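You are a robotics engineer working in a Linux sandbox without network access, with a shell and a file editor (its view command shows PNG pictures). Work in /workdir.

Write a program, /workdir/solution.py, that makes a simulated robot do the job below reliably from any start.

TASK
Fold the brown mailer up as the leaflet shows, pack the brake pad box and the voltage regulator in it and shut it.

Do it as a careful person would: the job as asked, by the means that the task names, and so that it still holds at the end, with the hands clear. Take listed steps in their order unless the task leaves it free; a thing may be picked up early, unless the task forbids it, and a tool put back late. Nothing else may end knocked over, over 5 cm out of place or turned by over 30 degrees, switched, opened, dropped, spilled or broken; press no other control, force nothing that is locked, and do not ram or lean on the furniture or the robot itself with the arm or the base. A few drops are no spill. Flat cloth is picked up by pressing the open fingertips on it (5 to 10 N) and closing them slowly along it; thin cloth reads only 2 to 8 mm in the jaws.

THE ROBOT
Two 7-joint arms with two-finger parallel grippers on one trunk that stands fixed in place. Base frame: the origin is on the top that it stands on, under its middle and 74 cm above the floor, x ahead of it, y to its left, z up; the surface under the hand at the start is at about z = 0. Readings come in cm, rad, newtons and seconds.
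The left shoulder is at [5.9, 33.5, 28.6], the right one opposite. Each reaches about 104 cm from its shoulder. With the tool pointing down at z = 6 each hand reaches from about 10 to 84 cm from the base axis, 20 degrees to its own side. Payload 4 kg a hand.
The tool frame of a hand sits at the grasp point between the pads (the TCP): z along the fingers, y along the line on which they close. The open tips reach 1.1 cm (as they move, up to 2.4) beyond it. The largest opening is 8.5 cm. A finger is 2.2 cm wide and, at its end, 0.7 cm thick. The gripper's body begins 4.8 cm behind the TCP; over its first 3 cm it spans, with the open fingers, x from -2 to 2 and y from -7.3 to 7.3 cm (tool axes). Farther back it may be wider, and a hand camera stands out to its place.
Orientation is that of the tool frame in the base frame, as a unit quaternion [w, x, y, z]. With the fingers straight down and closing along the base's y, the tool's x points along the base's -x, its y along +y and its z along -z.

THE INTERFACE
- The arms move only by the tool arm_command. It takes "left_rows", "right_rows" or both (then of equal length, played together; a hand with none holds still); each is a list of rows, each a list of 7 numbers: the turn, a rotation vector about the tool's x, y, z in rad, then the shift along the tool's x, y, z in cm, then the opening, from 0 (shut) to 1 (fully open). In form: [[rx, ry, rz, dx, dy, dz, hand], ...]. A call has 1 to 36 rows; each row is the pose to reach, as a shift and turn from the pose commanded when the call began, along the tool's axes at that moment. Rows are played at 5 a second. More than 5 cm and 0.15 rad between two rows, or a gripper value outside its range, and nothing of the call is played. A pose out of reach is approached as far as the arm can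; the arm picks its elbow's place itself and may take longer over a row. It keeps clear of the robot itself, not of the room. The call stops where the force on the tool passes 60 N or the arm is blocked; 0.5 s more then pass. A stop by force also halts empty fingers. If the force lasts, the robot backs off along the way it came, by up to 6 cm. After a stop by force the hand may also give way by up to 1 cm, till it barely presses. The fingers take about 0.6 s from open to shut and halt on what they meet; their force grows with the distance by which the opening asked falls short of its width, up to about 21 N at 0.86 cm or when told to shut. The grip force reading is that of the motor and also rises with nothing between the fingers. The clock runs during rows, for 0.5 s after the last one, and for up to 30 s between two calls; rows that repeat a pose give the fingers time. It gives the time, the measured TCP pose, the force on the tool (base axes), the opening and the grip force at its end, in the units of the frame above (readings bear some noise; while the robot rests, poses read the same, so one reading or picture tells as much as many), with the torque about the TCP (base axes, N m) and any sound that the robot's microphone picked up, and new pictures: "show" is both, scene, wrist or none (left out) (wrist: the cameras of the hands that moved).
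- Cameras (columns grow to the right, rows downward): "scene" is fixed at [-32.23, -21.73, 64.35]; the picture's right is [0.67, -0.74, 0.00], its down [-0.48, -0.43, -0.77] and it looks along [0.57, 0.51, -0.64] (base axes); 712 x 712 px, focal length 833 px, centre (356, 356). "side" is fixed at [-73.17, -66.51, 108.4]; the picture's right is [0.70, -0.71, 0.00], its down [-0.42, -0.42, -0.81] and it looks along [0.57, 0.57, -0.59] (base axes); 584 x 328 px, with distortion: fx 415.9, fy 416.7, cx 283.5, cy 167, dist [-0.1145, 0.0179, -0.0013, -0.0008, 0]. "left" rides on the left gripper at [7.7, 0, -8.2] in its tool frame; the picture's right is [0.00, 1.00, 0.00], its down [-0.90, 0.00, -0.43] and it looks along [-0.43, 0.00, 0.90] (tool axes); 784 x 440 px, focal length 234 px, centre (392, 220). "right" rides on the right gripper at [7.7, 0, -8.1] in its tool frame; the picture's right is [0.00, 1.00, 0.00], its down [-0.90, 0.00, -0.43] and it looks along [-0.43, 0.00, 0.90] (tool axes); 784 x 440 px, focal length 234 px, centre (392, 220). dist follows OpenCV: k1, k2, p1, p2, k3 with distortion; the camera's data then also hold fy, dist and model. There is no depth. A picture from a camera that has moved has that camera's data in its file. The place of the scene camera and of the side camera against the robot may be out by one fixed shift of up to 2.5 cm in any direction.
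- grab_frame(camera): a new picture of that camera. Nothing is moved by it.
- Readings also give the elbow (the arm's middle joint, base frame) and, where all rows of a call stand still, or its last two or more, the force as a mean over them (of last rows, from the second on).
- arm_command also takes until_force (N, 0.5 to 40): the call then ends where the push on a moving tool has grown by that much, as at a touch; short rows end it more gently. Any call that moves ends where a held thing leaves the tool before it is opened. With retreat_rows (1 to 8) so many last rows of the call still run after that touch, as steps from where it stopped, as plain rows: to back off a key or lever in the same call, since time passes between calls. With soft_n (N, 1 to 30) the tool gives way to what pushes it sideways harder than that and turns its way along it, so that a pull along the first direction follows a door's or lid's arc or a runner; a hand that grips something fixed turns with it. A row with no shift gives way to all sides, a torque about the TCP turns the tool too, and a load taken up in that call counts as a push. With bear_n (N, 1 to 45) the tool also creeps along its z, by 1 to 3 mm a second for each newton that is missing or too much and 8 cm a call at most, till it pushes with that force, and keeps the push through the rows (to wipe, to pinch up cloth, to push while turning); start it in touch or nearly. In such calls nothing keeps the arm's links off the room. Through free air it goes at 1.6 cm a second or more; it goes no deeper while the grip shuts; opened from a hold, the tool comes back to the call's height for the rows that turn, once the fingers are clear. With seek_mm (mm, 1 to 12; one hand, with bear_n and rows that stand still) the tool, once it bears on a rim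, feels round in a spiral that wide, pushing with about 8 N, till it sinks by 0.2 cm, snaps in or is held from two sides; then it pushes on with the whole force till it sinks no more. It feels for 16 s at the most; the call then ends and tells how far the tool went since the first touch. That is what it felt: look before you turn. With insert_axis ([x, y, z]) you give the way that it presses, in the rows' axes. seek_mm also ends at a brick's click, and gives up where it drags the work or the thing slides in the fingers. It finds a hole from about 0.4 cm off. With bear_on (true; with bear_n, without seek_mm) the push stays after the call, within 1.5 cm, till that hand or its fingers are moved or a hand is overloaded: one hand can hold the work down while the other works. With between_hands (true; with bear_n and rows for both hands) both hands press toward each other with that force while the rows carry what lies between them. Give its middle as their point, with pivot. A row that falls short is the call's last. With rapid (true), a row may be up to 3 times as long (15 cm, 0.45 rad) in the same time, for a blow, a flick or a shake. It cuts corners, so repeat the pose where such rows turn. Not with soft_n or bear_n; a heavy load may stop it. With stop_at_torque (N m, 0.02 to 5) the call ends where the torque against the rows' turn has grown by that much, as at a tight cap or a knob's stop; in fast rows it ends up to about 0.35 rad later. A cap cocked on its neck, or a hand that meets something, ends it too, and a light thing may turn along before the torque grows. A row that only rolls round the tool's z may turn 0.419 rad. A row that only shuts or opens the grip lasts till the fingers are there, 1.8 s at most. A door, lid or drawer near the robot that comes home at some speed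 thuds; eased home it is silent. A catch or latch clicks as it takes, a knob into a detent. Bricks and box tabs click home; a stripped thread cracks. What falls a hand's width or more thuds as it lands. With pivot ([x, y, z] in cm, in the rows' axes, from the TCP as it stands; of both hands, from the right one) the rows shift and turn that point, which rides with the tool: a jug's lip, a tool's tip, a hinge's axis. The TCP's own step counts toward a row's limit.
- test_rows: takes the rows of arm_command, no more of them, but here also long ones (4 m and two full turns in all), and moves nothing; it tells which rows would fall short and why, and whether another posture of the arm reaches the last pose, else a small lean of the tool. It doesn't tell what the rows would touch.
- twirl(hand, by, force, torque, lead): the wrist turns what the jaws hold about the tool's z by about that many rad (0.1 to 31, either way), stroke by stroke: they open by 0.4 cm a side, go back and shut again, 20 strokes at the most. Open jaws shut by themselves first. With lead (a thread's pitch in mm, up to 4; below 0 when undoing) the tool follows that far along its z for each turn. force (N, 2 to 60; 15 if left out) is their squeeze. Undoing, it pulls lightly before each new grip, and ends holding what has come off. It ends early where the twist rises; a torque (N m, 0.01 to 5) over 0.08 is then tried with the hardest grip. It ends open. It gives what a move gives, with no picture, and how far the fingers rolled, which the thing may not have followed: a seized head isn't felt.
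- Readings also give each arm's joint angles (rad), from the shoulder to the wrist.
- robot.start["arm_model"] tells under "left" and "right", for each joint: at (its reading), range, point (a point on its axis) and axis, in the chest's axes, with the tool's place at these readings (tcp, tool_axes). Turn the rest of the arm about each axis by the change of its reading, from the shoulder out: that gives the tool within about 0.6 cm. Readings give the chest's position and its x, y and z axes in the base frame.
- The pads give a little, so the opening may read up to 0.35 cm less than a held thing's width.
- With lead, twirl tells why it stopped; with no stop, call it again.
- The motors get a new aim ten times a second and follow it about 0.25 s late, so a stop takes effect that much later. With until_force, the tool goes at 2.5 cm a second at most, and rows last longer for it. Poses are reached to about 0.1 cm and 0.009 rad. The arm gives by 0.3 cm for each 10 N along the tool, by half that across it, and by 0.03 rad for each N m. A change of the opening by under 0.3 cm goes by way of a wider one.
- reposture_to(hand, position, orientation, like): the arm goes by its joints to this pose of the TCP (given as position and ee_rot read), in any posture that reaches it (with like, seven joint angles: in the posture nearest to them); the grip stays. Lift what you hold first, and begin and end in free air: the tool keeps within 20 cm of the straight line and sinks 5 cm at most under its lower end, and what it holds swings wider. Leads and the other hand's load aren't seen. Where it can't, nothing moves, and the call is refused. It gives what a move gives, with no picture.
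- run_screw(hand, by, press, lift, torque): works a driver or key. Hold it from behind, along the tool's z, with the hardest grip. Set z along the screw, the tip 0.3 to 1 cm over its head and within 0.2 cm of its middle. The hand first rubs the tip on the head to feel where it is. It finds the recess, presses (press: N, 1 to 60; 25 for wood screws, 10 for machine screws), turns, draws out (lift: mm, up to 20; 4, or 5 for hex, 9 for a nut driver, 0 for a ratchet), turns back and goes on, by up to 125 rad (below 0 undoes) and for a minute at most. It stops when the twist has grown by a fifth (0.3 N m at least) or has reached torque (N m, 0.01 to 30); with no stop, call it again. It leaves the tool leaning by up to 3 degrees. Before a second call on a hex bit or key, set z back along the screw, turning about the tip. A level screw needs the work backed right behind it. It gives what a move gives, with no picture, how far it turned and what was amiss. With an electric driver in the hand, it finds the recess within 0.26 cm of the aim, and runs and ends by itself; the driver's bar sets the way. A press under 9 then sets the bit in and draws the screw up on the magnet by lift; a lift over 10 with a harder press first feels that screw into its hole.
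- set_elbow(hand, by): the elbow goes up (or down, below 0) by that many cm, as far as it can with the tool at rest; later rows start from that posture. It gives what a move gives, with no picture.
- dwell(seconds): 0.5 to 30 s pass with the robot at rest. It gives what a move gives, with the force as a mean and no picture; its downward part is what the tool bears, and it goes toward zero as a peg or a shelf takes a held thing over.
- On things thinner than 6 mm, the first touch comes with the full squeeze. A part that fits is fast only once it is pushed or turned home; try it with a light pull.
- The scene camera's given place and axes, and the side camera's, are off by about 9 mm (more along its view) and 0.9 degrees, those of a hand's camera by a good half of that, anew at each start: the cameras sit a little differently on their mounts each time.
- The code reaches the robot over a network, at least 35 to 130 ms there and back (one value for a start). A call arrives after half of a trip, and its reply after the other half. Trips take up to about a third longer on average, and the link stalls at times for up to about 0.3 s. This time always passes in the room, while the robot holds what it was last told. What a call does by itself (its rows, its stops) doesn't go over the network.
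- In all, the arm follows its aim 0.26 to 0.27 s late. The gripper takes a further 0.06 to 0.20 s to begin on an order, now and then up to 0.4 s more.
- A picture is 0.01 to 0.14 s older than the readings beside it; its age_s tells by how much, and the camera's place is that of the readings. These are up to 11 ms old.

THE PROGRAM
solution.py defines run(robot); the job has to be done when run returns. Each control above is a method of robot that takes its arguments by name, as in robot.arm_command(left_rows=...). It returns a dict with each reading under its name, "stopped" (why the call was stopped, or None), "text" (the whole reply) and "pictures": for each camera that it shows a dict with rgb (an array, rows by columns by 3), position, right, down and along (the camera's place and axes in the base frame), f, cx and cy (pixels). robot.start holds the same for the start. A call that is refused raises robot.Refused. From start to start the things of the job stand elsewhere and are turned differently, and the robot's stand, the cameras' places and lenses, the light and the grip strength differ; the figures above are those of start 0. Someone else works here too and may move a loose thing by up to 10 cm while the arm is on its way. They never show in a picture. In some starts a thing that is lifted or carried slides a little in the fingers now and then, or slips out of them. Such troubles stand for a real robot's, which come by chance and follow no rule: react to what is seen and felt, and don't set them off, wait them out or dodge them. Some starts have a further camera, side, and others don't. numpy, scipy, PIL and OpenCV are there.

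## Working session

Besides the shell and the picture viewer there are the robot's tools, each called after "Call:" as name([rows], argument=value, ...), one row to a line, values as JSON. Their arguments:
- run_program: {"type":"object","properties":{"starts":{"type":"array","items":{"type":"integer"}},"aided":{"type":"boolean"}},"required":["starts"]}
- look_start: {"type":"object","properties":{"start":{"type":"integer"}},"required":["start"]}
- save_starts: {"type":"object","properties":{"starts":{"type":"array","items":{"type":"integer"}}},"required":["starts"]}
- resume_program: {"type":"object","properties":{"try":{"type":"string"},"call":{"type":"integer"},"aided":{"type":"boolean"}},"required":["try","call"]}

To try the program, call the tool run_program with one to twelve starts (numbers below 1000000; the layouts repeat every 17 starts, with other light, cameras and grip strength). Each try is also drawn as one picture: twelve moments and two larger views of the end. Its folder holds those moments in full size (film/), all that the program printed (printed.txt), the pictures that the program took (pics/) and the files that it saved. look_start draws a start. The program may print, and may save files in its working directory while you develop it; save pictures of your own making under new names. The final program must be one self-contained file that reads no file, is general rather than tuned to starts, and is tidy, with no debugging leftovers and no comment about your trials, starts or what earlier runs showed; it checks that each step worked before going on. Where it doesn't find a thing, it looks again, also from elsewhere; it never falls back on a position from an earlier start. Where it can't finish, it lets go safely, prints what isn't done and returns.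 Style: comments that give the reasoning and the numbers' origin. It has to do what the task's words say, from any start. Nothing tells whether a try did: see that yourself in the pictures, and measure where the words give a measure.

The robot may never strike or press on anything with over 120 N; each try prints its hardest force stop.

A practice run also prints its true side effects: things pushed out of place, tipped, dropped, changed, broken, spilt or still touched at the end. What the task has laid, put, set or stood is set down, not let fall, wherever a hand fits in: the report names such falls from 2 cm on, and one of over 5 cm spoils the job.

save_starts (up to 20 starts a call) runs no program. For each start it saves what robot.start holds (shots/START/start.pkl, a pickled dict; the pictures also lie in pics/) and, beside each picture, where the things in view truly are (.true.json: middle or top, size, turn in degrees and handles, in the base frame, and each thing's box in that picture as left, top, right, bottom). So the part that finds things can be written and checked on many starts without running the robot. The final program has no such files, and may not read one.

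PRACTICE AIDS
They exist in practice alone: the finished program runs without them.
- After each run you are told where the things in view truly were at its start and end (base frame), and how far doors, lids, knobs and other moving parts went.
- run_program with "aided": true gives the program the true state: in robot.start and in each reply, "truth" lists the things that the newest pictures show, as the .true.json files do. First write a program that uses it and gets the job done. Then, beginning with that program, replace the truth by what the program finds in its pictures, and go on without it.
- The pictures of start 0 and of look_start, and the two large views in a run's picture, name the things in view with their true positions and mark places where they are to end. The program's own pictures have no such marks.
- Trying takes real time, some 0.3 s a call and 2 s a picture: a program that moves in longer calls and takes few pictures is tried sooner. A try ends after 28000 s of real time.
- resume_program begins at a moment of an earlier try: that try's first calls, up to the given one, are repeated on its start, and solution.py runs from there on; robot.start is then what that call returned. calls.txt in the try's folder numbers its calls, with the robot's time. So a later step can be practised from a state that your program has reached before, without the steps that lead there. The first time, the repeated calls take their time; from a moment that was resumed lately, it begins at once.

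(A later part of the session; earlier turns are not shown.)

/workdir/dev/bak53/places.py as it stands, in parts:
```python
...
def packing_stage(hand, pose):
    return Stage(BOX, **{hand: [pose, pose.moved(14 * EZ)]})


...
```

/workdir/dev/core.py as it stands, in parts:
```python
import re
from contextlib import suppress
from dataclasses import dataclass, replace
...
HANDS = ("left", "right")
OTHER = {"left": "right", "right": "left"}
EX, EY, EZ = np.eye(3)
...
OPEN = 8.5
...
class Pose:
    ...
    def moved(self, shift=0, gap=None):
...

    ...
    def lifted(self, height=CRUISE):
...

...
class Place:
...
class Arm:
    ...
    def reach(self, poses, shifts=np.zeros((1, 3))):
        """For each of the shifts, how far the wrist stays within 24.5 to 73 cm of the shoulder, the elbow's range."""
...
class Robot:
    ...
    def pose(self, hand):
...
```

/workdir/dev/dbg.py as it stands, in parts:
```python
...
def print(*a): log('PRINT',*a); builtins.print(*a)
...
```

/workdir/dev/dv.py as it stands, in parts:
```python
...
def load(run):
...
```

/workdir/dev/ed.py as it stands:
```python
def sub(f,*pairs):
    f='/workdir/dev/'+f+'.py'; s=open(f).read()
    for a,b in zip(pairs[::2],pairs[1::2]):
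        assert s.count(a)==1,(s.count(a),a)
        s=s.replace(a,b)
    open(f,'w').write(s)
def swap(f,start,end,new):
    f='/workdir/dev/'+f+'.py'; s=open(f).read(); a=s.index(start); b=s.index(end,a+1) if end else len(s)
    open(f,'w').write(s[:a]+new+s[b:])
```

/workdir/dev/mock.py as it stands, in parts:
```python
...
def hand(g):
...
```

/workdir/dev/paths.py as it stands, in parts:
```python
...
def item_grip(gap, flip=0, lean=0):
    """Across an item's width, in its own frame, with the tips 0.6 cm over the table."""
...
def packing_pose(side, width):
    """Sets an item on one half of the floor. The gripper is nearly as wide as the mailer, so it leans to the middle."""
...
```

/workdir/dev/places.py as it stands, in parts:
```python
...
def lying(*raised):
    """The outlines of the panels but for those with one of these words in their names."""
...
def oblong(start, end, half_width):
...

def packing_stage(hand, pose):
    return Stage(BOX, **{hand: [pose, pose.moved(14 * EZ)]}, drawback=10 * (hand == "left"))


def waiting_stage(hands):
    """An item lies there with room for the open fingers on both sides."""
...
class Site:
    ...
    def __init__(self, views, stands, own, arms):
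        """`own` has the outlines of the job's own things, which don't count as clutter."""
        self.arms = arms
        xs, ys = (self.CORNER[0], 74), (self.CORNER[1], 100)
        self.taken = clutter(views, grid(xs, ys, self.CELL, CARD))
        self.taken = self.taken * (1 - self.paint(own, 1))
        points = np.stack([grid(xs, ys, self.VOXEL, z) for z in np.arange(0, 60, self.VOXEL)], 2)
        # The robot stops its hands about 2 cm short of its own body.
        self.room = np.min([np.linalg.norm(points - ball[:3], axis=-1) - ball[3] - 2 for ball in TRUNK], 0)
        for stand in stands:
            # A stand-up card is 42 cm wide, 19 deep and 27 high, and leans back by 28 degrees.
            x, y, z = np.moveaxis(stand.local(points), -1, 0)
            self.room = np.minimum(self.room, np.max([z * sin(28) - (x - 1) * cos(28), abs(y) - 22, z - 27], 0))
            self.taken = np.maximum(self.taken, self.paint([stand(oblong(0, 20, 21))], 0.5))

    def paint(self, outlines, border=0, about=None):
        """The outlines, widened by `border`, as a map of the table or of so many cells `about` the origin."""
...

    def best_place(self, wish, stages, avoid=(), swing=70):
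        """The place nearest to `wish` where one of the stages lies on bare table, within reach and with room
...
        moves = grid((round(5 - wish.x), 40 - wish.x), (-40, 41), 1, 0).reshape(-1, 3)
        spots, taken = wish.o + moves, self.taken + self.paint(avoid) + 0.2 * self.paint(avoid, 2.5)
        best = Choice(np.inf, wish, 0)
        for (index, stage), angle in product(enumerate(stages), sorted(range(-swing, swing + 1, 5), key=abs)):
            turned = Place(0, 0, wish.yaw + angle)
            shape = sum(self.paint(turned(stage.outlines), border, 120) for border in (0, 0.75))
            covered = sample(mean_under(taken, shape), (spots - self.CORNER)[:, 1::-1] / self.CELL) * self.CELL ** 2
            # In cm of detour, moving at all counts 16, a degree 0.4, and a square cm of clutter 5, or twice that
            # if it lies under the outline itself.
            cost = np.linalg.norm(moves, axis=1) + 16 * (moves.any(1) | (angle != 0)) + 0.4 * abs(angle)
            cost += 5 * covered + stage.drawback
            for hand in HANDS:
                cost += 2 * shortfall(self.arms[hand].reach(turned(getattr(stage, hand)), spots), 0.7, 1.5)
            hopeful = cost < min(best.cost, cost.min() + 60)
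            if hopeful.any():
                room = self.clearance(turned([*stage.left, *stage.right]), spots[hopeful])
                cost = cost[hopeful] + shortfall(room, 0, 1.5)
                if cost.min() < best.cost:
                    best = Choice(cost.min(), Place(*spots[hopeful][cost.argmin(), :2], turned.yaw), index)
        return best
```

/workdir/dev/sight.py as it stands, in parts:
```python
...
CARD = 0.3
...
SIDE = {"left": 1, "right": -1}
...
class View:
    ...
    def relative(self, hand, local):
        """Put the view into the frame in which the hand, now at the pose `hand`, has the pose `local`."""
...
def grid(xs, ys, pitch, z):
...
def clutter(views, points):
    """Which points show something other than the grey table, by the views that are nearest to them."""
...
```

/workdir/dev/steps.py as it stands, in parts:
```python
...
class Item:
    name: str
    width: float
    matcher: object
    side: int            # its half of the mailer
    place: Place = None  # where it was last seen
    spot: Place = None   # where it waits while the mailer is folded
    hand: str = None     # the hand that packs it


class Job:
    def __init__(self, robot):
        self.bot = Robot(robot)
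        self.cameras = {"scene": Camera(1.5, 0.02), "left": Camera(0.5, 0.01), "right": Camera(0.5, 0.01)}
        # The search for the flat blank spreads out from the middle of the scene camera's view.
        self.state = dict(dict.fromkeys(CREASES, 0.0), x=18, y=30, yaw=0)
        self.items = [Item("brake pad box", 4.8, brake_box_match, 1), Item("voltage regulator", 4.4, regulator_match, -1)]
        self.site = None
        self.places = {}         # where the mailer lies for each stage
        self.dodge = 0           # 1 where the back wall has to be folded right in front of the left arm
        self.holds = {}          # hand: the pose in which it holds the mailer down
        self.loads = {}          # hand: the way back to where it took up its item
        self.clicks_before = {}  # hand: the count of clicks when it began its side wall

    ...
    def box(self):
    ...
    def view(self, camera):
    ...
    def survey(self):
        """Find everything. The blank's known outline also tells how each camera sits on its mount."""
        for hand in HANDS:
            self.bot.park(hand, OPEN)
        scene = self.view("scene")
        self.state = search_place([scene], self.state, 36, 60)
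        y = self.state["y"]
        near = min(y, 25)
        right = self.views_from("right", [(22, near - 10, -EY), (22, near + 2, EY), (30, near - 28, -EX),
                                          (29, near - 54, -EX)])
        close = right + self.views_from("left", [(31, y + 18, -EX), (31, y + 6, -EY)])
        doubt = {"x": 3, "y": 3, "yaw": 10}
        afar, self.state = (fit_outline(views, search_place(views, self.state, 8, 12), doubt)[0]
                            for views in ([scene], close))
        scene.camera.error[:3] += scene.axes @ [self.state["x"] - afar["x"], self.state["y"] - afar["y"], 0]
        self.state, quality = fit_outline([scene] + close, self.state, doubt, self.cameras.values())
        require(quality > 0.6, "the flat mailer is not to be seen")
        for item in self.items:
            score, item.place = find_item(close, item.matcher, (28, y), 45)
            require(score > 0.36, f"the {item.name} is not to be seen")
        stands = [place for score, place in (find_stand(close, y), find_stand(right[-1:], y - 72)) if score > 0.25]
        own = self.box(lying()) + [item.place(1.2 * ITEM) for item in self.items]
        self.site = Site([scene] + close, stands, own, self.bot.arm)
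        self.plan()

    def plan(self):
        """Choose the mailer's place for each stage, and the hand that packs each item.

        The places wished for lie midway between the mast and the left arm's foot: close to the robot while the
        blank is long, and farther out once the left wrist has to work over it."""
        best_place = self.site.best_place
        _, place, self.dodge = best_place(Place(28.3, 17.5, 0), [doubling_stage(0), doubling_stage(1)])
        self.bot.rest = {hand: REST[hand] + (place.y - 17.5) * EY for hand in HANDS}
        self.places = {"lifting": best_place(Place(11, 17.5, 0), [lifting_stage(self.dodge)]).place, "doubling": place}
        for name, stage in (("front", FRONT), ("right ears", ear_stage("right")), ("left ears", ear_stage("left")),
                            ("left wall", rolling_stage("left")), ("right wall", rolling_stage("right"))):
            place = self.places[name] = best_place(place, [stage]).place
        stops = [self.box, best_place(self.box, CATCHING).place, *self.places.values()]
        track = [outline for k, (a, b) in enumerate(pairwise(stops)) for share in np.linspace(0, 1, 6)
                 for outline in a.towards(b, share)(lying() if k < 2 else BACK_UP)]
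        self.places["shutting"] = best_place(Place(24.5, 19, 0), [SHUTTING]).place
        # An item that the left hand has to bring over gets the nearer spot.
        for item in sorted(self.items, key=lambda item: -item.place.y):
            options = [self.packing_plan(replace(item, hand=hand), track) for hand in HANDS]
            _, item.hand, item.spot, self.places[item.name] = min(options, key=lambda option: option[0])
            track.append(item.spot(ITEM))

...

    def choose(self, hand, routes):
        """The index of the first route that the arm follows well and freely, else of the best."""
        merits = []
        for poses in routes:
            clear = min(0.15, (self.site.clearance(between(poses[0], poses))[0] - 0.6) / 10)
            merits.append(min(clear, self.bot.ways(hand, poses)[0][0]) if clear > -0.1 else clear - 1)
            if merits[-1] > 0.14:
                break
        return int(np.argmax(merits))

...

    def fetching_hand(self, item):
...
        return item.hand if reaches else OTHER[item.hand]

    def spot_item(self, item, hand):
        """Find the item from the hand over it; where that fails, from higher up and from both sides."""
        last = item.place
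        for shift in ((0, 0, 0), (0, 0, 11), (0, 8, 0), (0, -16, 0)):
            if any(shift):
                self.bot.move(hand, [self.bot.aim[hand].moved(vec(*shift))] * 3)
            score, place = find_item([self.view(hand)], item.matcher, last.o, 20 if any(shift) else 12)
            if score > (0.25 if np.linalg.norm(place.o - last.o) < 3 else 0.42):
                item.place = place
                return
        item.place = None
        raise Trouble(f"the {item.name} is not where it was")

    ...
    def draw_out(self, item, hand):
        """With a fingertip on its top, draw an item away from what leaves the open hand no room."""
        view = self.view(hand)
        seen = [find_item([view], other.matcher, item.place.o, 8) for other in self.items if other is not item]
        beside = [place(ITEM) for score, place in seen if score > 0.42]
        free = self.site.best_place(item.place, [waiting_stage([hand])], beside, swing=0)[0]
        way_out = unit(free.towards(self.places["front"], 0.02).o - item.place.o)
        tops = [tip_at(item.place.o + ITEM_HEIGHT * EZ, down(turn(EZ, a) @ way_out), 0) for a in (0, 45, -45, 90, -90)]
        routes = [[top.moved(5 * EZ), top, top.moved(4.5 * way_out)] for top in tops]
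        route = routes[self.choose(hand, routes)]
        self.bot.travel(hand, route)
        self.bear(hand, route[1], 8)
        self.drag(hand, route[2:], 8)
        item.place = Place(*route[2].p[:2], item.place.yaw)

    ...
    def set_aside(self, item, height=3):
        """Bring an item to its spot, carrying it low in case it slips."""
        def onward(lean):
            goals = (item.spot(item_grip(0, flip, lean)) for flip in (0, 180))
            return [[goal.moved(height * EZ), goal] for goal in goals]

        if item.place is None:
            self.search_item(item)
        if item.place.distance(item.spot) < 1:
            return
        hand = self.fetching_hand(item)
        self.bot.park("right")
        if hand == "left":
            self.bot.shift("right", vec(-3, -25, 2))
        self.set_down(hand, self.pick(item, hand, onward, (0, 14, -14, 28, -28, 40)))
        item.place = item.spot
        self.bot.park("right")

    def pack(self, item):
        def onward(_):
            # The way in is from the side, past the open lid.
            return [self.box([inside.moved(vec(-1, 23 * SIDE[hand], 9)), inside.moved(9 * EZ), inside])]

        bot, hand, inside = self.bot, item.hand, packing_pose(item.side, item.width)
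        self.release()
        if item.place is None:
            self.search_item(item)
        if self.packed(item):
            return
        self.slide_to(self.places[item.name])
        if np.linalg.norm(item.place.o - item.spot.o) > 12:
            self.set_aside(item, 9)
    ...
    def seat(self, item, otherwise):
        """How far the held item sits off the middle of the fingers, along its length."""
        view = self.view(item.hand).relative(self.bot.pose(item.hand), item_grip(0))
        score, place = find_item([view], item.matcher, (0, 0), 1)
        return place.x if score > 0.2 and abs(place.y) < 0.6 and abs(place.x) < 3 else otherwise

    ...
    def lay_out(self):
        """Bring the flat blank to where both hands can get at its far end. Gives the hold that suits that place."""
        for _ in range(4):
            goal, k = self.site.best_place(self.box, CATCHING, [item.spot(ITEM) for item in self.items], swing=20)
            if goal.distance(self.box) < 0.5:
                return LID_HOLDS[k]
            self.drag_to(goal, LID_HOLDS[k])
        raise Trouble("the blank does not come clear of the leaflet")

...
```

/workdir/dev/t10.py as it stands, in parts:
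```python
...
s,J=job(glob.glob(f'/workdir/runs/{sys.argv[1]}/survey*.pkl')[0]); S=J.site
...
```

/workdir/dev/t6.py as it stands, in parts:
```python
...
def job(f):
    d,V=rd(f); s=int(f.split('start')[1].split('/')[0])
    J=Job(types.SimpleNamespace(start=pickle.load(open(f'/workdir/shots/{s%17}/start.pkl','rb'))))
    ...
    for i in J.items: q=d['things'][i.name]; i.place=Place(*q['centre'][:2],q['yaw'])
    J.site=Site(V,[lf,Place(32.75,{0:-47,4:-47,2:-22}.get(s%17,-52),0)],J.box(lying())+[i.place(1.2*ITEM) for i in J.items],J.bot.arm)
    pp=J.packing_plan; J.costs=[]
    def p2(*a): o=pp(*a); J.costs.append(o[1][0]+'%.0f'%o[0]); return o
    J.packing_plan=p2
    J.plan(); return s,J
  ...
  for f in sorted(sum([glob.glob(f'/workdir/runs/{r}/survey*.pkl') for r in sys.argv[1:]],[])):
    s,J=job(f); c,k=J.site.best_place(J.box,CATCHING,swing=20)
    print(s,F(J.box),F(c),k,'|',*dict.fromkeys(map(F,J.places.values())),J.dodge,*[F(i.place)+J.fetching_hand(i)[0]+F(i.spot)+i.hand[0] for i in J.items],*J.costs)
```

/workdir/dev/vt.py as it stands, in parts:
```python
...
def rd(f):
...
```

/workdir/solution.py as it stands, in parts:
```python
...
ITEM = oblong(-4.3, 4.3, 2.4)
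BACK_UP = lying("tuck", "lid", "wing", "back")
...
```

```bash
cd /workdir/dev; sed -i 's/^from contextlib import suppress/from collections import namedtuple\nfrom contextlib import suppress/' core.py; sed -i 's/c,k=J.site/_,c,k=J.site/' t6.py; cat > /tmp/e.py <<'EOF'
from ed import *
sub('steps','beside, swing=0)[0]','beside, swing=0).place','            goal, k = self.site.best_place','            _, goal, k = self.site.best_place')
EOF
PYTHONPATH=. python3 /tmp/e.py; timeout 550 python3 t6.py '055*' '054*' '053*' '050_start1[05]'
```

```text
10 (12 16 17) (8 15 17) 0 | (11 18 0) (28 18 0) (30 18 10) (31 20 10) (24 19 0) 0 (30 -3 85)l(37 48 0)l (25 42 49)l(37 -10 0)r l35 r7 l12 r26
15 (10 16 8) (6 16 8) 0 | (11 18 0) (28 18 0) (28 18 -5) (29 18 0) (24 19 0) 0 (24 -5 -17)l(35 46 0)l (21 40 -83)l(35 -12 0)r l33 r-0 l11 r26
0 (8 16 15) (8 16 15) 0 | (11 18 0) (28 18 0) (24 19 0) 0 (32 4 8)l(34 46 0)l (26 47 -15)l(34 -12 0)r l32 r0 l10 r27
2 (16 54 5) (11 52 5) 1 | (20 36 50) (31 34 0) (36 30 0) (32 34 -10) (24 30 -10) (28 31 -10) 1 (30 29 98)r(31 4 0)r (29 73 155)l(37 76 0)l l59 r87 l70 r60
28 (14 16 25) (11 16 25) 0 | (11 18 0) (28 18 0) (24 19 0) 0 (34 -12 97)l(34 46 0)l (26 38 170)l(34 -12 0)r l33 r-0 l11 r26
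4 (10 17 -2) (10 17 -2) 0 | (11 18 0) (28 18 0) (24 19 0) 0 (33 -4 -15)l(34 46 0)l (19 45 132)l(34 -12 0)r l32 r0 l10 r27
19 (16 54 5) (10 53 5) 1 | (20 36 55) (31 34 0) (35 30 5) (32 34 -10) (30 34 0) (24 30 -10) (28 31 -10) 1 (30 29 98)r(31 4 5)r (29 73 155)l(36 76 0)l l59 r69 l73 r42
2 (16 54 5) (11 52 5) 1 | (20 36 50) (31 34 0) (35 30 5) (32 34 -10) (26 29 -15) (28 29 -15) 1 (30 29 98)r(31 4 5)r (29 73 155)l(37 76 0)l l56 r69 l68 r42
19 (16 54 5) (10 53 5) 1 | (20 36 55) (31 34 0) (35 30 5) (32 34 -10) (30 34 0) (24 30 -10) (28 31 -10) 1 (30 29 98)r(31 4 5)r (29 73 155)l(36 76 0)l l59 r69 l73 r42
2 (16 54 5) (11 52 5) 1 | (20 36 50) (31 34 0) (36 30 0) (32 34 -10) (24 30 -10) (28 31 -10) 1 (30 29 98)r(31 4 0)r (29 73 155)l(37 76 0)l l59 r87 l70 r60
```

```bash
cd /workdir/dev; cat > /tmp/e.py <<'EOF'
from ed import *
swap('steps','        # An item that the left hand has to bring over','    def choose','''        plans = [(*self.packing_plan(hand, track), hand) for hand in HANDS]
        _, spots, places, self.packer = min(plans, key=lambda plan: plan[0])
        for item, spot, place in zip(self.items, spots, places):
            item.spot, self.places[item.name] = spot, place

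    def packing_plan(self, hand, track):
        """If this hand packs: (cost, the items' spots on its side and off the track, the mailer's places)."""
        last, spots, places = self.places["right wall"], [], []
        # The item that is moved first goes farther, and keeps clear of where the other one still lies.
        for item, aside in zip(self.items, (39, 29)):
            wish, other = Place(last.x + 6, last.y + SIDE[hand] * aside, 0), (spots or self.items)[-1].place
            stage = waiting_stage({hand, self.fetching_hand(item, hand)})
            spots.append(self.site.best_place(wish, [stage], track + [other(ITEM)]))
            stage = packing_stage(hand, packing_pose(item.side, item.width))
            places.append(self.site.best_place(self.places["shutting"], [stage]))
        return sum(choice.cost for choice in spots + places), *([c.place for c in found] for found in (spots, places))

''')
swap('steps','    def fetching_hand','    def spot_item','''    def fetching_hand(self, item, packer):
        return packer if self.bot.arm[packer].reach([item.place(item_grip(OPEN)).lifted()])[0] > 0.5 else OTHER[packer]

''')
sub('steps','''    hand: str = None     # the hand that packs it
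''','','hand = self.fetching_hand(item)','hand = self.fetching_hand(item, self.packer)','self.bot, item.hand, packing','self.bot, self.packer, packing',
'self.view(item.hand).relative(self.bot.pose(item.hand)','self.view(self.packer).relative(self.bot.pose(self.packer)',
'''        self.dodge = 0  ''','''        self.packer = None       # the hand that packs the items
        self.dodge = 0  ''','and the hand that packs each item','and the hand that packs')
sub('places',', drawback=10 * (hand == "left"))',')')
sub('dbg','+i.hand[0]','+self.packer[0]','self.bot.pose(item.hand)','self.bot.pose(self.packer)')
s=open('t6.py').read().replace("o[1][0]+","a[0][0]+").replace("J.fetching_hand(i)","J.fetching_hand(i,J.packer)").replace("i.hand[0]","J.packer[0]"); open('t6.py','w').write(s)
EOF
PYTHONPATH=. python3 /tmp/e.py; sed -i 's/i.hand/J.packer/' t10.py; timeout 550 python3 t6.py '055*' '053*' '050_start1[05]'
```

```text
10 (12 16 17) (8 15 17) 0 | (11 18 0) (28 18 0) (30 18 10) (31 20 10) (24 19 0) 0 (30 -3 85)r(37 -20 0)r (25 42 49)l(37 -10 0)r l81 r7
15 (10 16 8) (6 16 8) 0 | (11 18 0) (28 18 0) (28 18 -5) (29 18 0) (24 19 0) 0 (24 -5 -17)r(35 -22 0)r (21 40 -83)l(35 -12 0)r l79 r2
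0 (8 16 15) (8 16 15) 0 | (11 18 0) (28 18 0) (24 19 0) 0 (32 4 8)r(32 -20 0)r (26 47 -15)l(34 -12 0)r l75 r21
2 (16 54 5) (11 52 5) 1 | (20 36 50) (31 34 0) (36 30 0) (32 34 -10) (24 30 -10) (30 30 -10) (28 31 -10) 1 (30 29 98)l(39 80 0)l (29 73 155)l(27 76 0)l l102 r163
28 (14 16 25) (11 16 25) 0 | (11 18 0) (28 18 0) (24 19 0) 0 (34 -12 97)r(34 -22 0)r (26 38 170)l(34 -12 0)r l118 r0
4 (10 17 -2) (10 17 -2) 0 | (11 18 0) (28 18 0) (24 19 0) 0 (33 -4 -15)r(32 -20 0)r (19 45 132)l(34 -12 0)r l94 r21
19 (16 54 5) (10 53 5) 1 | (20 36 55) (31 34 0) (35 30 5) (32 34 -10) (30 34 0) (24 30 -10) (30 30 -10) (28 31 -10) 1 (30 29 98)l(38 80 0)l (29 73 155)l(25 82 0)l l105 r147
2 (16 54 5) (11 52 5) 1 | (20 36 50) (31 34 0) (36 30 0) (32 34 -10) (24 30 -10) (30 30 -10) (28 31 -10) 1 (30 29 98)l(39 80 0)l (29 73 155)l(27 76 0)l l102 r163
```

```bash
cd /workdir/dev; cat > t11.py <<'EOF'
__name__='x'; exec(open('/workdir/dev/t6.py').read())
ims=[]
for r in sys.argv[1:]:
    f=glob.glob(f'/workdir/runs/{r}/survey*.pkl')[0]; s,J=job(f); S=J.site
    ims.append(np.uint8(np.dstack([S.paint([i.spot(ITEM) for i in J.items]),S.paint(J.places['right wall'](BACK_UP)+J.places['lifting'](lying())),0*S.taken])*120+S.taken[...,None]*130)[::-1,::-1])
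d,V=rd(f); ims.append(cv2.resize(V[-2].rgb[...,::-1],(640,360)))
cv2.imwrite('/tmp/v.png',np.vstack(ims))
EOF
python3 t11.py 055_start19
```

```text
(no output)
```

View /tmp/v.png

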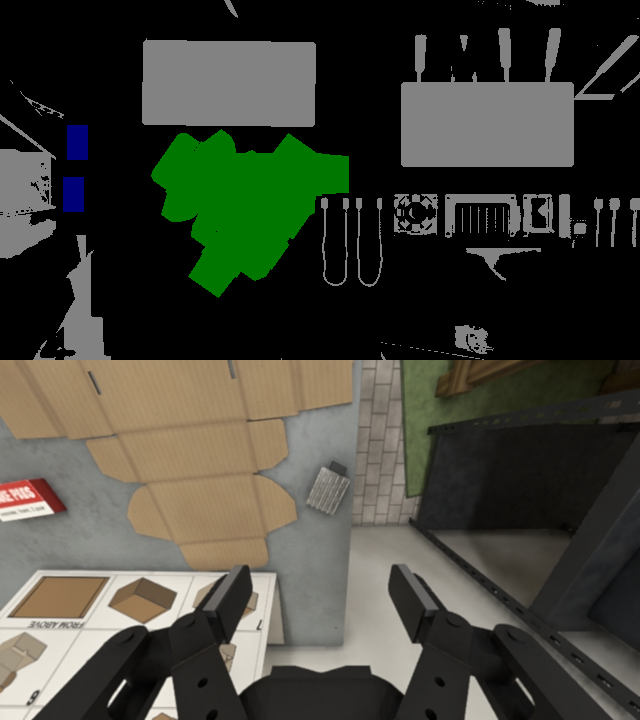

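```bash
cd /workdir/dev; cat > /tmp/e.py <<'EOF'
from ed import *
sub('places','''        self.taken = clutter(views, grid(xs, ys, self.CELL, CARD))
        self.taken = self.taken * (1 - self.paint(own, 1))
''','''        cells = grid(xs, ys, self.CELL, CARD)
        self.taken = clutter(views, cells)
        # The floor is grey too, so the table is trusted no farther to the left than things are seen to lie on it.
        self.taken = self.taken * (1 - self.paint(own, 1)) + 2 * (cells[..., 1] > np.vstack(own)[:, 1].max())
''')
sub('steps','own = self.box(lying()) + [item.place(1.2 * ITEM) for item in self.items]','own = self.box(lying()) + [item.place(ITEM) for item in self.items]')
EOF
PYTHONPATH=. python3 /tmp/e.py; python3 - <<'EOF'
import json,glob,numpy as np
for s in range(17):
    T={}
    for f in glob.glob(f'/workdir/shots/{s}/pics/*.true.json'):
        d=json.load(open(f)); d=d if isinstance(d,list) else d.get('things',d)
        for t in d: T[t['name']]=t
    r=T['voltage regulator']; m=T['brown mailer']
    print(s,r['centre'],r['yaw'],r.get('size'),m['centre'],T.get('red plug',{}).get('centre'),[k for k in T if 'mailer' not in k and 'plug' not in k and 'lead' not in k][2:])
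EOF
```

```text
0 [26.4, 46.7, 0.9] -15.0 [6.8, 4.4, 1.8] [7.5, 16.0, 0.2] [23.2, -11.6, 0.7] []
1 [32.1, 38.9, 0.9] 150.0 [6.8, 4.4, 1.8] [14.2, 12.8, 0.2] [23.2, -11.4, 0.7] []
2 [29.0, 73.3, 0.9] 155.0 [6.8, 4.4, 1.8] [16.2, 53.8, 0.2] [23.2, 18.6, 0.7] ['wiring chart']
3 [40.7, 39.0, 0.9] 47.0 [6.8, 4.4, 1.8] [14.1, 16.5, 0.2] [23.2, -16.6, 0.7] []
4 [19.3, 44.9, 0.9] 132.0 [6.8, 4.4, 1.8] [9.7, 16.7, 0.2] [23.2, -11.6, 0.7] []
5 [23.1, 37.2, 0.9] -102.0 [6.8, 4.4, 1.8] [5.5, 18.0, 0.2] [23.2, -16.6, 0.7] []
6 [18.7, 42.0, 0.9] 27.0 [6.8, 4.4, 1.8] [12.8, 15.7, 0.2] [23.2, -16.6, 0.7] []
7 [26.6, 44.3, 0.9] 151.0 [6.8, 4.4, 1.8] [9.0, 14.6, 0.2] [23.2, -16.6, 0.7] []
8 [30.6, 38.1, 0.9] -52.0 [6.8, 4.4, 1.8] [9.8, 16.9, 0.2] [23.2, -16.6, 0.7] []
9 [25.4, 40.0, 0.9] -47.0 [6.8, 4.4, 1.8] [12.9, 14.8, 0.2] [23.2, -16.6, 0.7] []
10 [25.0, 42.4, 0.9] 49.0 [6.8, 4.4, 1.8] [11.7, 16.3, 0.2] [23.2, -16.6, 0.7] []
11 [26.4, 38.2, 0.9] 170.0 [6.8, 4.4, 1.8] [14.3, 16.2, 0.2] [23.2, -16.6, 0.7] []
12 [33.8, 36.3, 0.9] 81.0 [6.8, 4.4, 1.8] [11.5, 16.7, 0.2] [23.2, -16.6, 0.7] []
13 [26.8, 35.6, 0.9] -18.0 [6.8, 4.4, 1.8] [8.6, 17.5, 0.2] [23.2, -16.6, 0.7] []
14 [20.7, 41.3, 0.9] 147.0 [6.8, 4.4, 1.8] [5.5, 15.7, 0.2] [23.2, -16.6, 0.7] []
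15 [20.6, 40.4, 0.9] -83.0 [6.8, 4.4, 1.8] [10.2, 15.8, 0.2] [23.2, -16.6, 0.7] []
16 [22.3, 37.2, 0.9] -36.0 [6.8, 4.4, 1.8] [8.2, 15.8, 0.2] [23.2, -16.6, 0.7] []
```

```bash
cd /workdir/dev; cat > /tmp/e.py <<'EOF'
from ed import *
sub('places','''        cells = grid(xs, ys, self.CELL, CARD)
        self.taken = clutter(views, cells)
        # The floor is grey too, so the table is trusted no farther to the left than things are seen to lie on it.
        self.taken = self.taken * (1 - self.paint(own, 1)) + 2 * (cells[..., 1] > np.vstack(own)[:, 1].max())
''','''        self.taken = clutter(views, grid(xs, ys, self.CELL, CARD))
        self.taken = self.taken * (1 - self.paint(own, 1.5))
        # The floor is grey too, so the table is trusted no farther to the left than things are seen to lie on it.
        self.beyond = oblong(*xs, 20) + (np.vstack(own)[:, 1].max() + 21) * EY
''')
sub('steps','track + [other(ITEM)]','[*track, other(ITEM), self.site.beyond]','[waiting_stage([hand])], beside, swing=0','[waiting_stage([hand])], [*beside, self.site.beyond], swing=0')
s=open('t6.py').read().replace("1.2*ITEM","ITEM"); open('t6.py','w').write(s)
EOF
PYTHONPATH=. python3 /tmp/e.py; timeout 550 python3 t6.py '055*' '053*' '050_start1[03]'
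```

```text
10 (12 16 17) (8 15 17) 0 | (11 18 0) (28 18 0) (30 18 10) (31 20 10) (24 19 0) 0 (30 -3 85)r(37 -20 0)r (25 42 49)l(37 -10 0)r l260 r7
13 (9 18 10) (9 18 10) 0 | (11 18 0) (28 18 0) (24 19 0) 0 (34 -3 -90)r(34 -22 0)r (27 36 -18)l(34 -12 0)r l181 r0
0 (8 16 15) (8 16 15) 0 | (11 18 0) (28 18 0) (24 19 0) 0 (32 4 8)r(32 -20 0)r (26 47 -15)l(34 -12 0)r l133 r21
2 (16 54 5) (11 52 5) 1 | (20 36 50) (31 34 0) (36 30 0) (32 34 -10) (24 30 -10) (30 30 -10) (28 31 -10) 1 (30 29 98)l(23 100 0)l (29 73 155)l(39 72 0)l l134 r163
28 (14 16 25) (11 16 25) 0 | (11 18 0) (28 18 0) (24 19 0) 0 (34 -12 97)r(34 -22 0)r (26 38 170)l(34 -12 0)r l191 r0
4 (10 17 -2) (10 17 -2) 0 | (11 18 0) (28 18 0) (24 19 0) 0 (33 -4 -15)r(32 -20 0)r (19 45 132)l(34 -12 0)r l116 r21
19 (16 54 5) (10 53 5) 1 | (20 36 55) (31 34 0) (35 30 5) (32 34 -10) (32 34 5) (24 30 -10) (30 30 -10) (28 31 -10) 1 (30 29 98)l(23 100 0)l (29 73 155)l(39 72 0)l l135 r150
2 (16 54 5) (11 52 5) 1 | (20 36 50) (31 34 0) (36 30 0) (32 34 -10) (24 30 -10) (30 30 -10) (28 31 -10) 1 (30 29 98)l(23 100 0)l (29 73 155)l(39 72 0)l l134 r163
```

```bash
cd /workdir/dev; cat > /tmp/e.py <<'EOF'
from ed import *
sub('places','avoid=(), swing=70):','avoid=(), span=30, swing=70):','(-40, 41), 1, 0)','(-span, span + 1), 1, 0)',
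'''        """The place nearest to `wish` where one of the stages lies on bare table, within reach and with room
        for the hands. Gives it with its cost and that stage's index."""''','''        """The place nearest to `wish`, within `span` cm sideways and `swing` degrees, where one of the stages lies
        on bare table, within reach and with room for the hands. Gives it with its cost and that stage's index."""''',
'''    def best_place(''','''    def item_spot(self, wish, hands, avoid, swing):
        return self.best_place(wish, [waiting_stage(hands)], [*avoid, self.beyond], 12, swing)

    def best_place(''')
sub('steps','''            stage = waiting_stage({hand, self.fetching_hand(item, hand)})
            spots.append(self.site.best_place(wish, [stage], [*track, other(ITEM), self.site.beyond]))
''','''            hands = {hand, self.fetching_hand(item, hand)}
            found = [self.site.item_spot(place, hands, [*track, other(ITEM)], 45) for place in (wish, item.place)]
            spots.append(min(found, key=lambda choice: choice.cost))
''','self.site.best_place(item.place, [waiting_stage([hand])], [*beside, self.site.beyond], swing=0)','self.site.item_spot(item.place, [hand], beside, 0)')
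EOF
PYTHONPATH=. python3 /tmp/e.py; timeout 550 python3 t6.py '055*' '054*' '053*' '050_start1[03]'
```

```text
10 (12 16 17) (8 15 17) 0 | (11 18 0) (28 18 0) (30 18 10) (31 20 10) (24 19 0) 0 (30 -3 85)r(37 -20 0)r (25 42 49)l(37 -10 0)r l234 r7
13 (9 18 10) (9 18 10) 0 | (11 18 0) (28 18 0) (24 19 0) 0 (34 -3 -90)r(34 -22 0)r (27 36 -18)l(34 -12 0)r l150 r0
0 (8 16 15) (8 16 15) 0 | (11 18 0) (28 18 0) (24 19 0) 0 (32 4 8)r(32 -20 0)r (26 47 -15)l(34 -12 0)r l89 r21
2 (16 54 5) (11 52 5) 1 | (20 36 50) (31 34 0) (36 30 0) (32 34 -10) (24 30 -10) (32 21 -10) 1 (30 29 98)r(31 4 0)r (29 73 155)l(16 6 0)r l185 r175
28 (14 16 25) (11 16 25) 0 | (11 18 0) (28 18 0) (24 19 0) 0 (34 -12 97)r(34 -12 97)r (26 38 170)l(32 -24 0)r l328 r29
4 (10 17 -2) (10 17 -2) 0 | (11 18 0) (28 18 0) (24 19 0) 0 (33 -4 -15)r(32 -20 0)r (19 45 132)l(34 -12 0)r l72 r21
19 (16 54 5) (10 53 5) 1 | (20 36 55) (31 34 0) (35 30 5) (32 34 -10) (30 34 0) (24 30 -10) (32 21 -10) 1 (30 29 98)r(31 4 5)r (29 73 155)l(16 6 -5)r l189 r162
2 (16 54 5) (11 52 5) 1 | (20 36 50) (31 34 0) (35 30 5) (32 34 -10) (26 29 -15) (34 20 -15) 1 (30 29 98)r(31 4 5)r (29 73 155)l(16 6 -5)r l180 r155
19 (16 54 5) (10 53 5) 1 | (20 36 55) (31 34 0) (35 30 5) (32 34 -10) (32 34 5) (24 30 -10) (32 21 -10) 1 (30 29 98)r(31 4 5)r (29 73 155)l(16 6 -5)r l187 r166
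2 (16 54 5) (11 52 5) 1 | (20 36 50) (31 34 0) (36 30 0) (32 34 -10) (24 30 -10) (32 21 -10) 1 (30 29 98)r(31 4 0)r (29 73 155)l(16 6 0)r l185 r176
```

```bash
cd /workdir/dev; cat > /tmp/e.py <<'EOF'
from ed import *
swap('places','    def item_spot','    def best_place','''    def item_spot(self, wish, hands, beside, track=(), swing=0):
        """The best place for an item. Clutter would be under the fingers; a flap on its track would only nudge it."""
        taken = 3 * (self.taken + self.paint([*beside, self.beyond], 1)) + 0.3 * self.paint(track)
        return self.best_place(wish, [waiting_stage(hands)], taken + 0.2 * self.paint(track, 2), 12, swing)

''')
sub('places','avoid=(), span=30','taken=None, span=30','self.taken + self.paint(avoid) + 0.2 * self.paint(avoid, 2.5)','self.taken if taken is None else taken',
'**{hand: [pose, pose.moved(14 * EZ)]})','**{hand: [pose, pose.moved(14 * EZ)]}, drawback=25 * (hand == "left"))')
swap('steps','        plans = [(*self','    def choose','''        # The item that is moved first goes farther, and keeps clear of where the other one still lies.
        for item, other, aside in zip(self.items, self.items[::-1], (39, 29)):
            wishes, plans = {"right": Place(place.x + 6, place.y - aside, 0), "left": item.place}, []
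            for item.hand, wish in wishes.items():
                hands, beside = {item.hand, self.fetching_hand(item)}, (other.spot or other.place)(ITEM)
                spot = self.site.item_spot(wish, hands, [beside], track, 45)
                box = best_place(self.places["shutting"], [packing_stage(item.hand, item.side, item.width)])
                plans.append((spot.cost + box.cost, item.hand, spot.place, box.place))
            _, item.hand, item.spot, self.places[item.name] = min(plans)

''')
swap('steps','    def fetching_hand','    def spot_item','''    def fetching_hand(self, item):
        reaches = self.bot.arm[item.hand].reach([item.place(item_grip(OPEN)).lifted()])[0] > 0.5
        return item.hand if reaches else OTHER[item.hand]

''')
sub('places','''def packing_stage(hand, pose):
''','''def packing_stage(hand, side, width):
    pose = packing_pose(side, width)
''')
sub('steps','''waits while the mailer is folded
''','''waits while the mailer is folded
    hand: str = None     # the hand that packs it
''','hand = self.fetching_hand(item, self.packer)','hand = self.fetching_hand(item)','self.bot, self.packer, packing','self.bot, item.hand, packing',
'self.view(self.packer).relative(self.bot.pose(self.packer)','self.view(item.hand).relative(self.bot.pose(item.hand)',
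'''        self.packer = None       # the hand that packs the items
''','','and the hand that packs.','and for each item a spot off its track and a hand.',
'self.site.item_spot(item.place, [hand], beside, 0)','self.site.item_spot(item.place, [hand], beside)',
'CATCHING, [item.spot(ITEM) for item in self.items], swing=20','CATCHING, swing=20')
sub('dbg','+self.packer[0]','+i.hand[0]','self.bot.pose(self.packer)','self.bot.pose(item.hand)')
s=open('t6.py').read().replace("J.fetching_hand(i,J.packer)","J.fetching_hand(i)").replace("J.packer[0]","i.hand[0]").replace("pp=J.packing_plan","pp=J.site.item_spot").replace("J.packing_plan=p2","J.site.item_spot=p2").replace("a[0][0]+","").replace("2:-22}.get(s%17,-52)","2:-22}.get(s%17,-52)+1"); open('t6.py','w').write(s)
s=open('t10.py').read().replace("packing_stage(J.packer,packing_pose(i.side,i.width))","packing_stage(i.hand,i.side,i.width)"); open('t10.py','w').write(s)
EOF
PYTHONPATH=. python3 /tmp/e.py; timeout 550 python3 t6.py '055*' '054*' '053*' '050_start1[03]'
```

```text
10 (12 16 17) (8 15 17) 0 | (11 18 0) (28 18 0) (30 18 10) (31 20 10) (24 19 0) 0 (30 -3 85)r(37 -20 0)r (25 42 49)l(37 -10 0)r -0 26 3 198
13 (9 18 10) (9 18 10) 0 | (11 18 0) (28 18 0) (24 19 0) 0 (34 -3 -90)r(34 -22 0)r (27 36 -18)l(34 -12 0)r 3 24 0 98
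0 (8 16 15) (8 16 15) 0 | (11 18 0) (28 18 0) (24 19 0) 0 (32 4 8)r(31 -20 0)r (26 47 -15)l(34 -12 0)r 20 32 0 24
2 (16 54 5) (11 52 5) 1 | (20 36 50) (31 34 0) (36 30 0) (32 36 -10) (31 36 0) (24 30 -10) (28 31 -10) 1 (30 29 98)r(9 -8 0)r (29 73 155)l(39 71 155)l 70 380 77 34
28 (14 16 25) (11 16 25) 0 | (11 18 0) (28 18 0) (24 19 0) 0 (34 -12 97)r(34 -22 0)r (26 38 170)l(34 -12 0)r 3 0 -0 248
4 (10 17 -2) (10 17 -2) 0 | (11 18 0) (28 18 0) (24 19 0) 0 (33 -4 -15)r(31 -20 0)r (19 45 132)l(34 -12 0)r 20 24 0 35
19 (16 54 5) (10 53 5) 1 | (20 36 55) (31 34 0) (35 30 5) (32 34 -10) (30 34 0) (24 30 -10) (28 31 -10) 1 (30 29 98)r(31 4 5)r (29 73 155)l(39 71 155)l 54 392 91 34
2 (16 54 5) (11 52 5) 1 | (20 36 50) (31 34 0) (35 30 5) (32 36 -10) (31 36 0) (26 29 -15) (28 29 -15) 1 (30 29 98)r(31 4 5)r (29 73 155)l(39 71 155)l 54 382 102 34
19 (16 54 5) (10 53 5) 1 | (20 36 55) (31 34 0) (35 30 5) (32 34 -10) (30 34 0) (24 30 -10) (28 31 -10) 1 (30 29 98)r(31 4 5)r (29 73 155)l(39 71 155)l 54 392 91 34
2 (16 54 5) (11 52 5) 1 | (20 36 50) (31 34 0) (36 30 0) (32 36 -10) (31 36 0) (24 30 -10) (28 31 -10) 1 (30 29 98)r(9 -8 0)r (29 73 155)l(39 71 155)l 70 380 77 34
```

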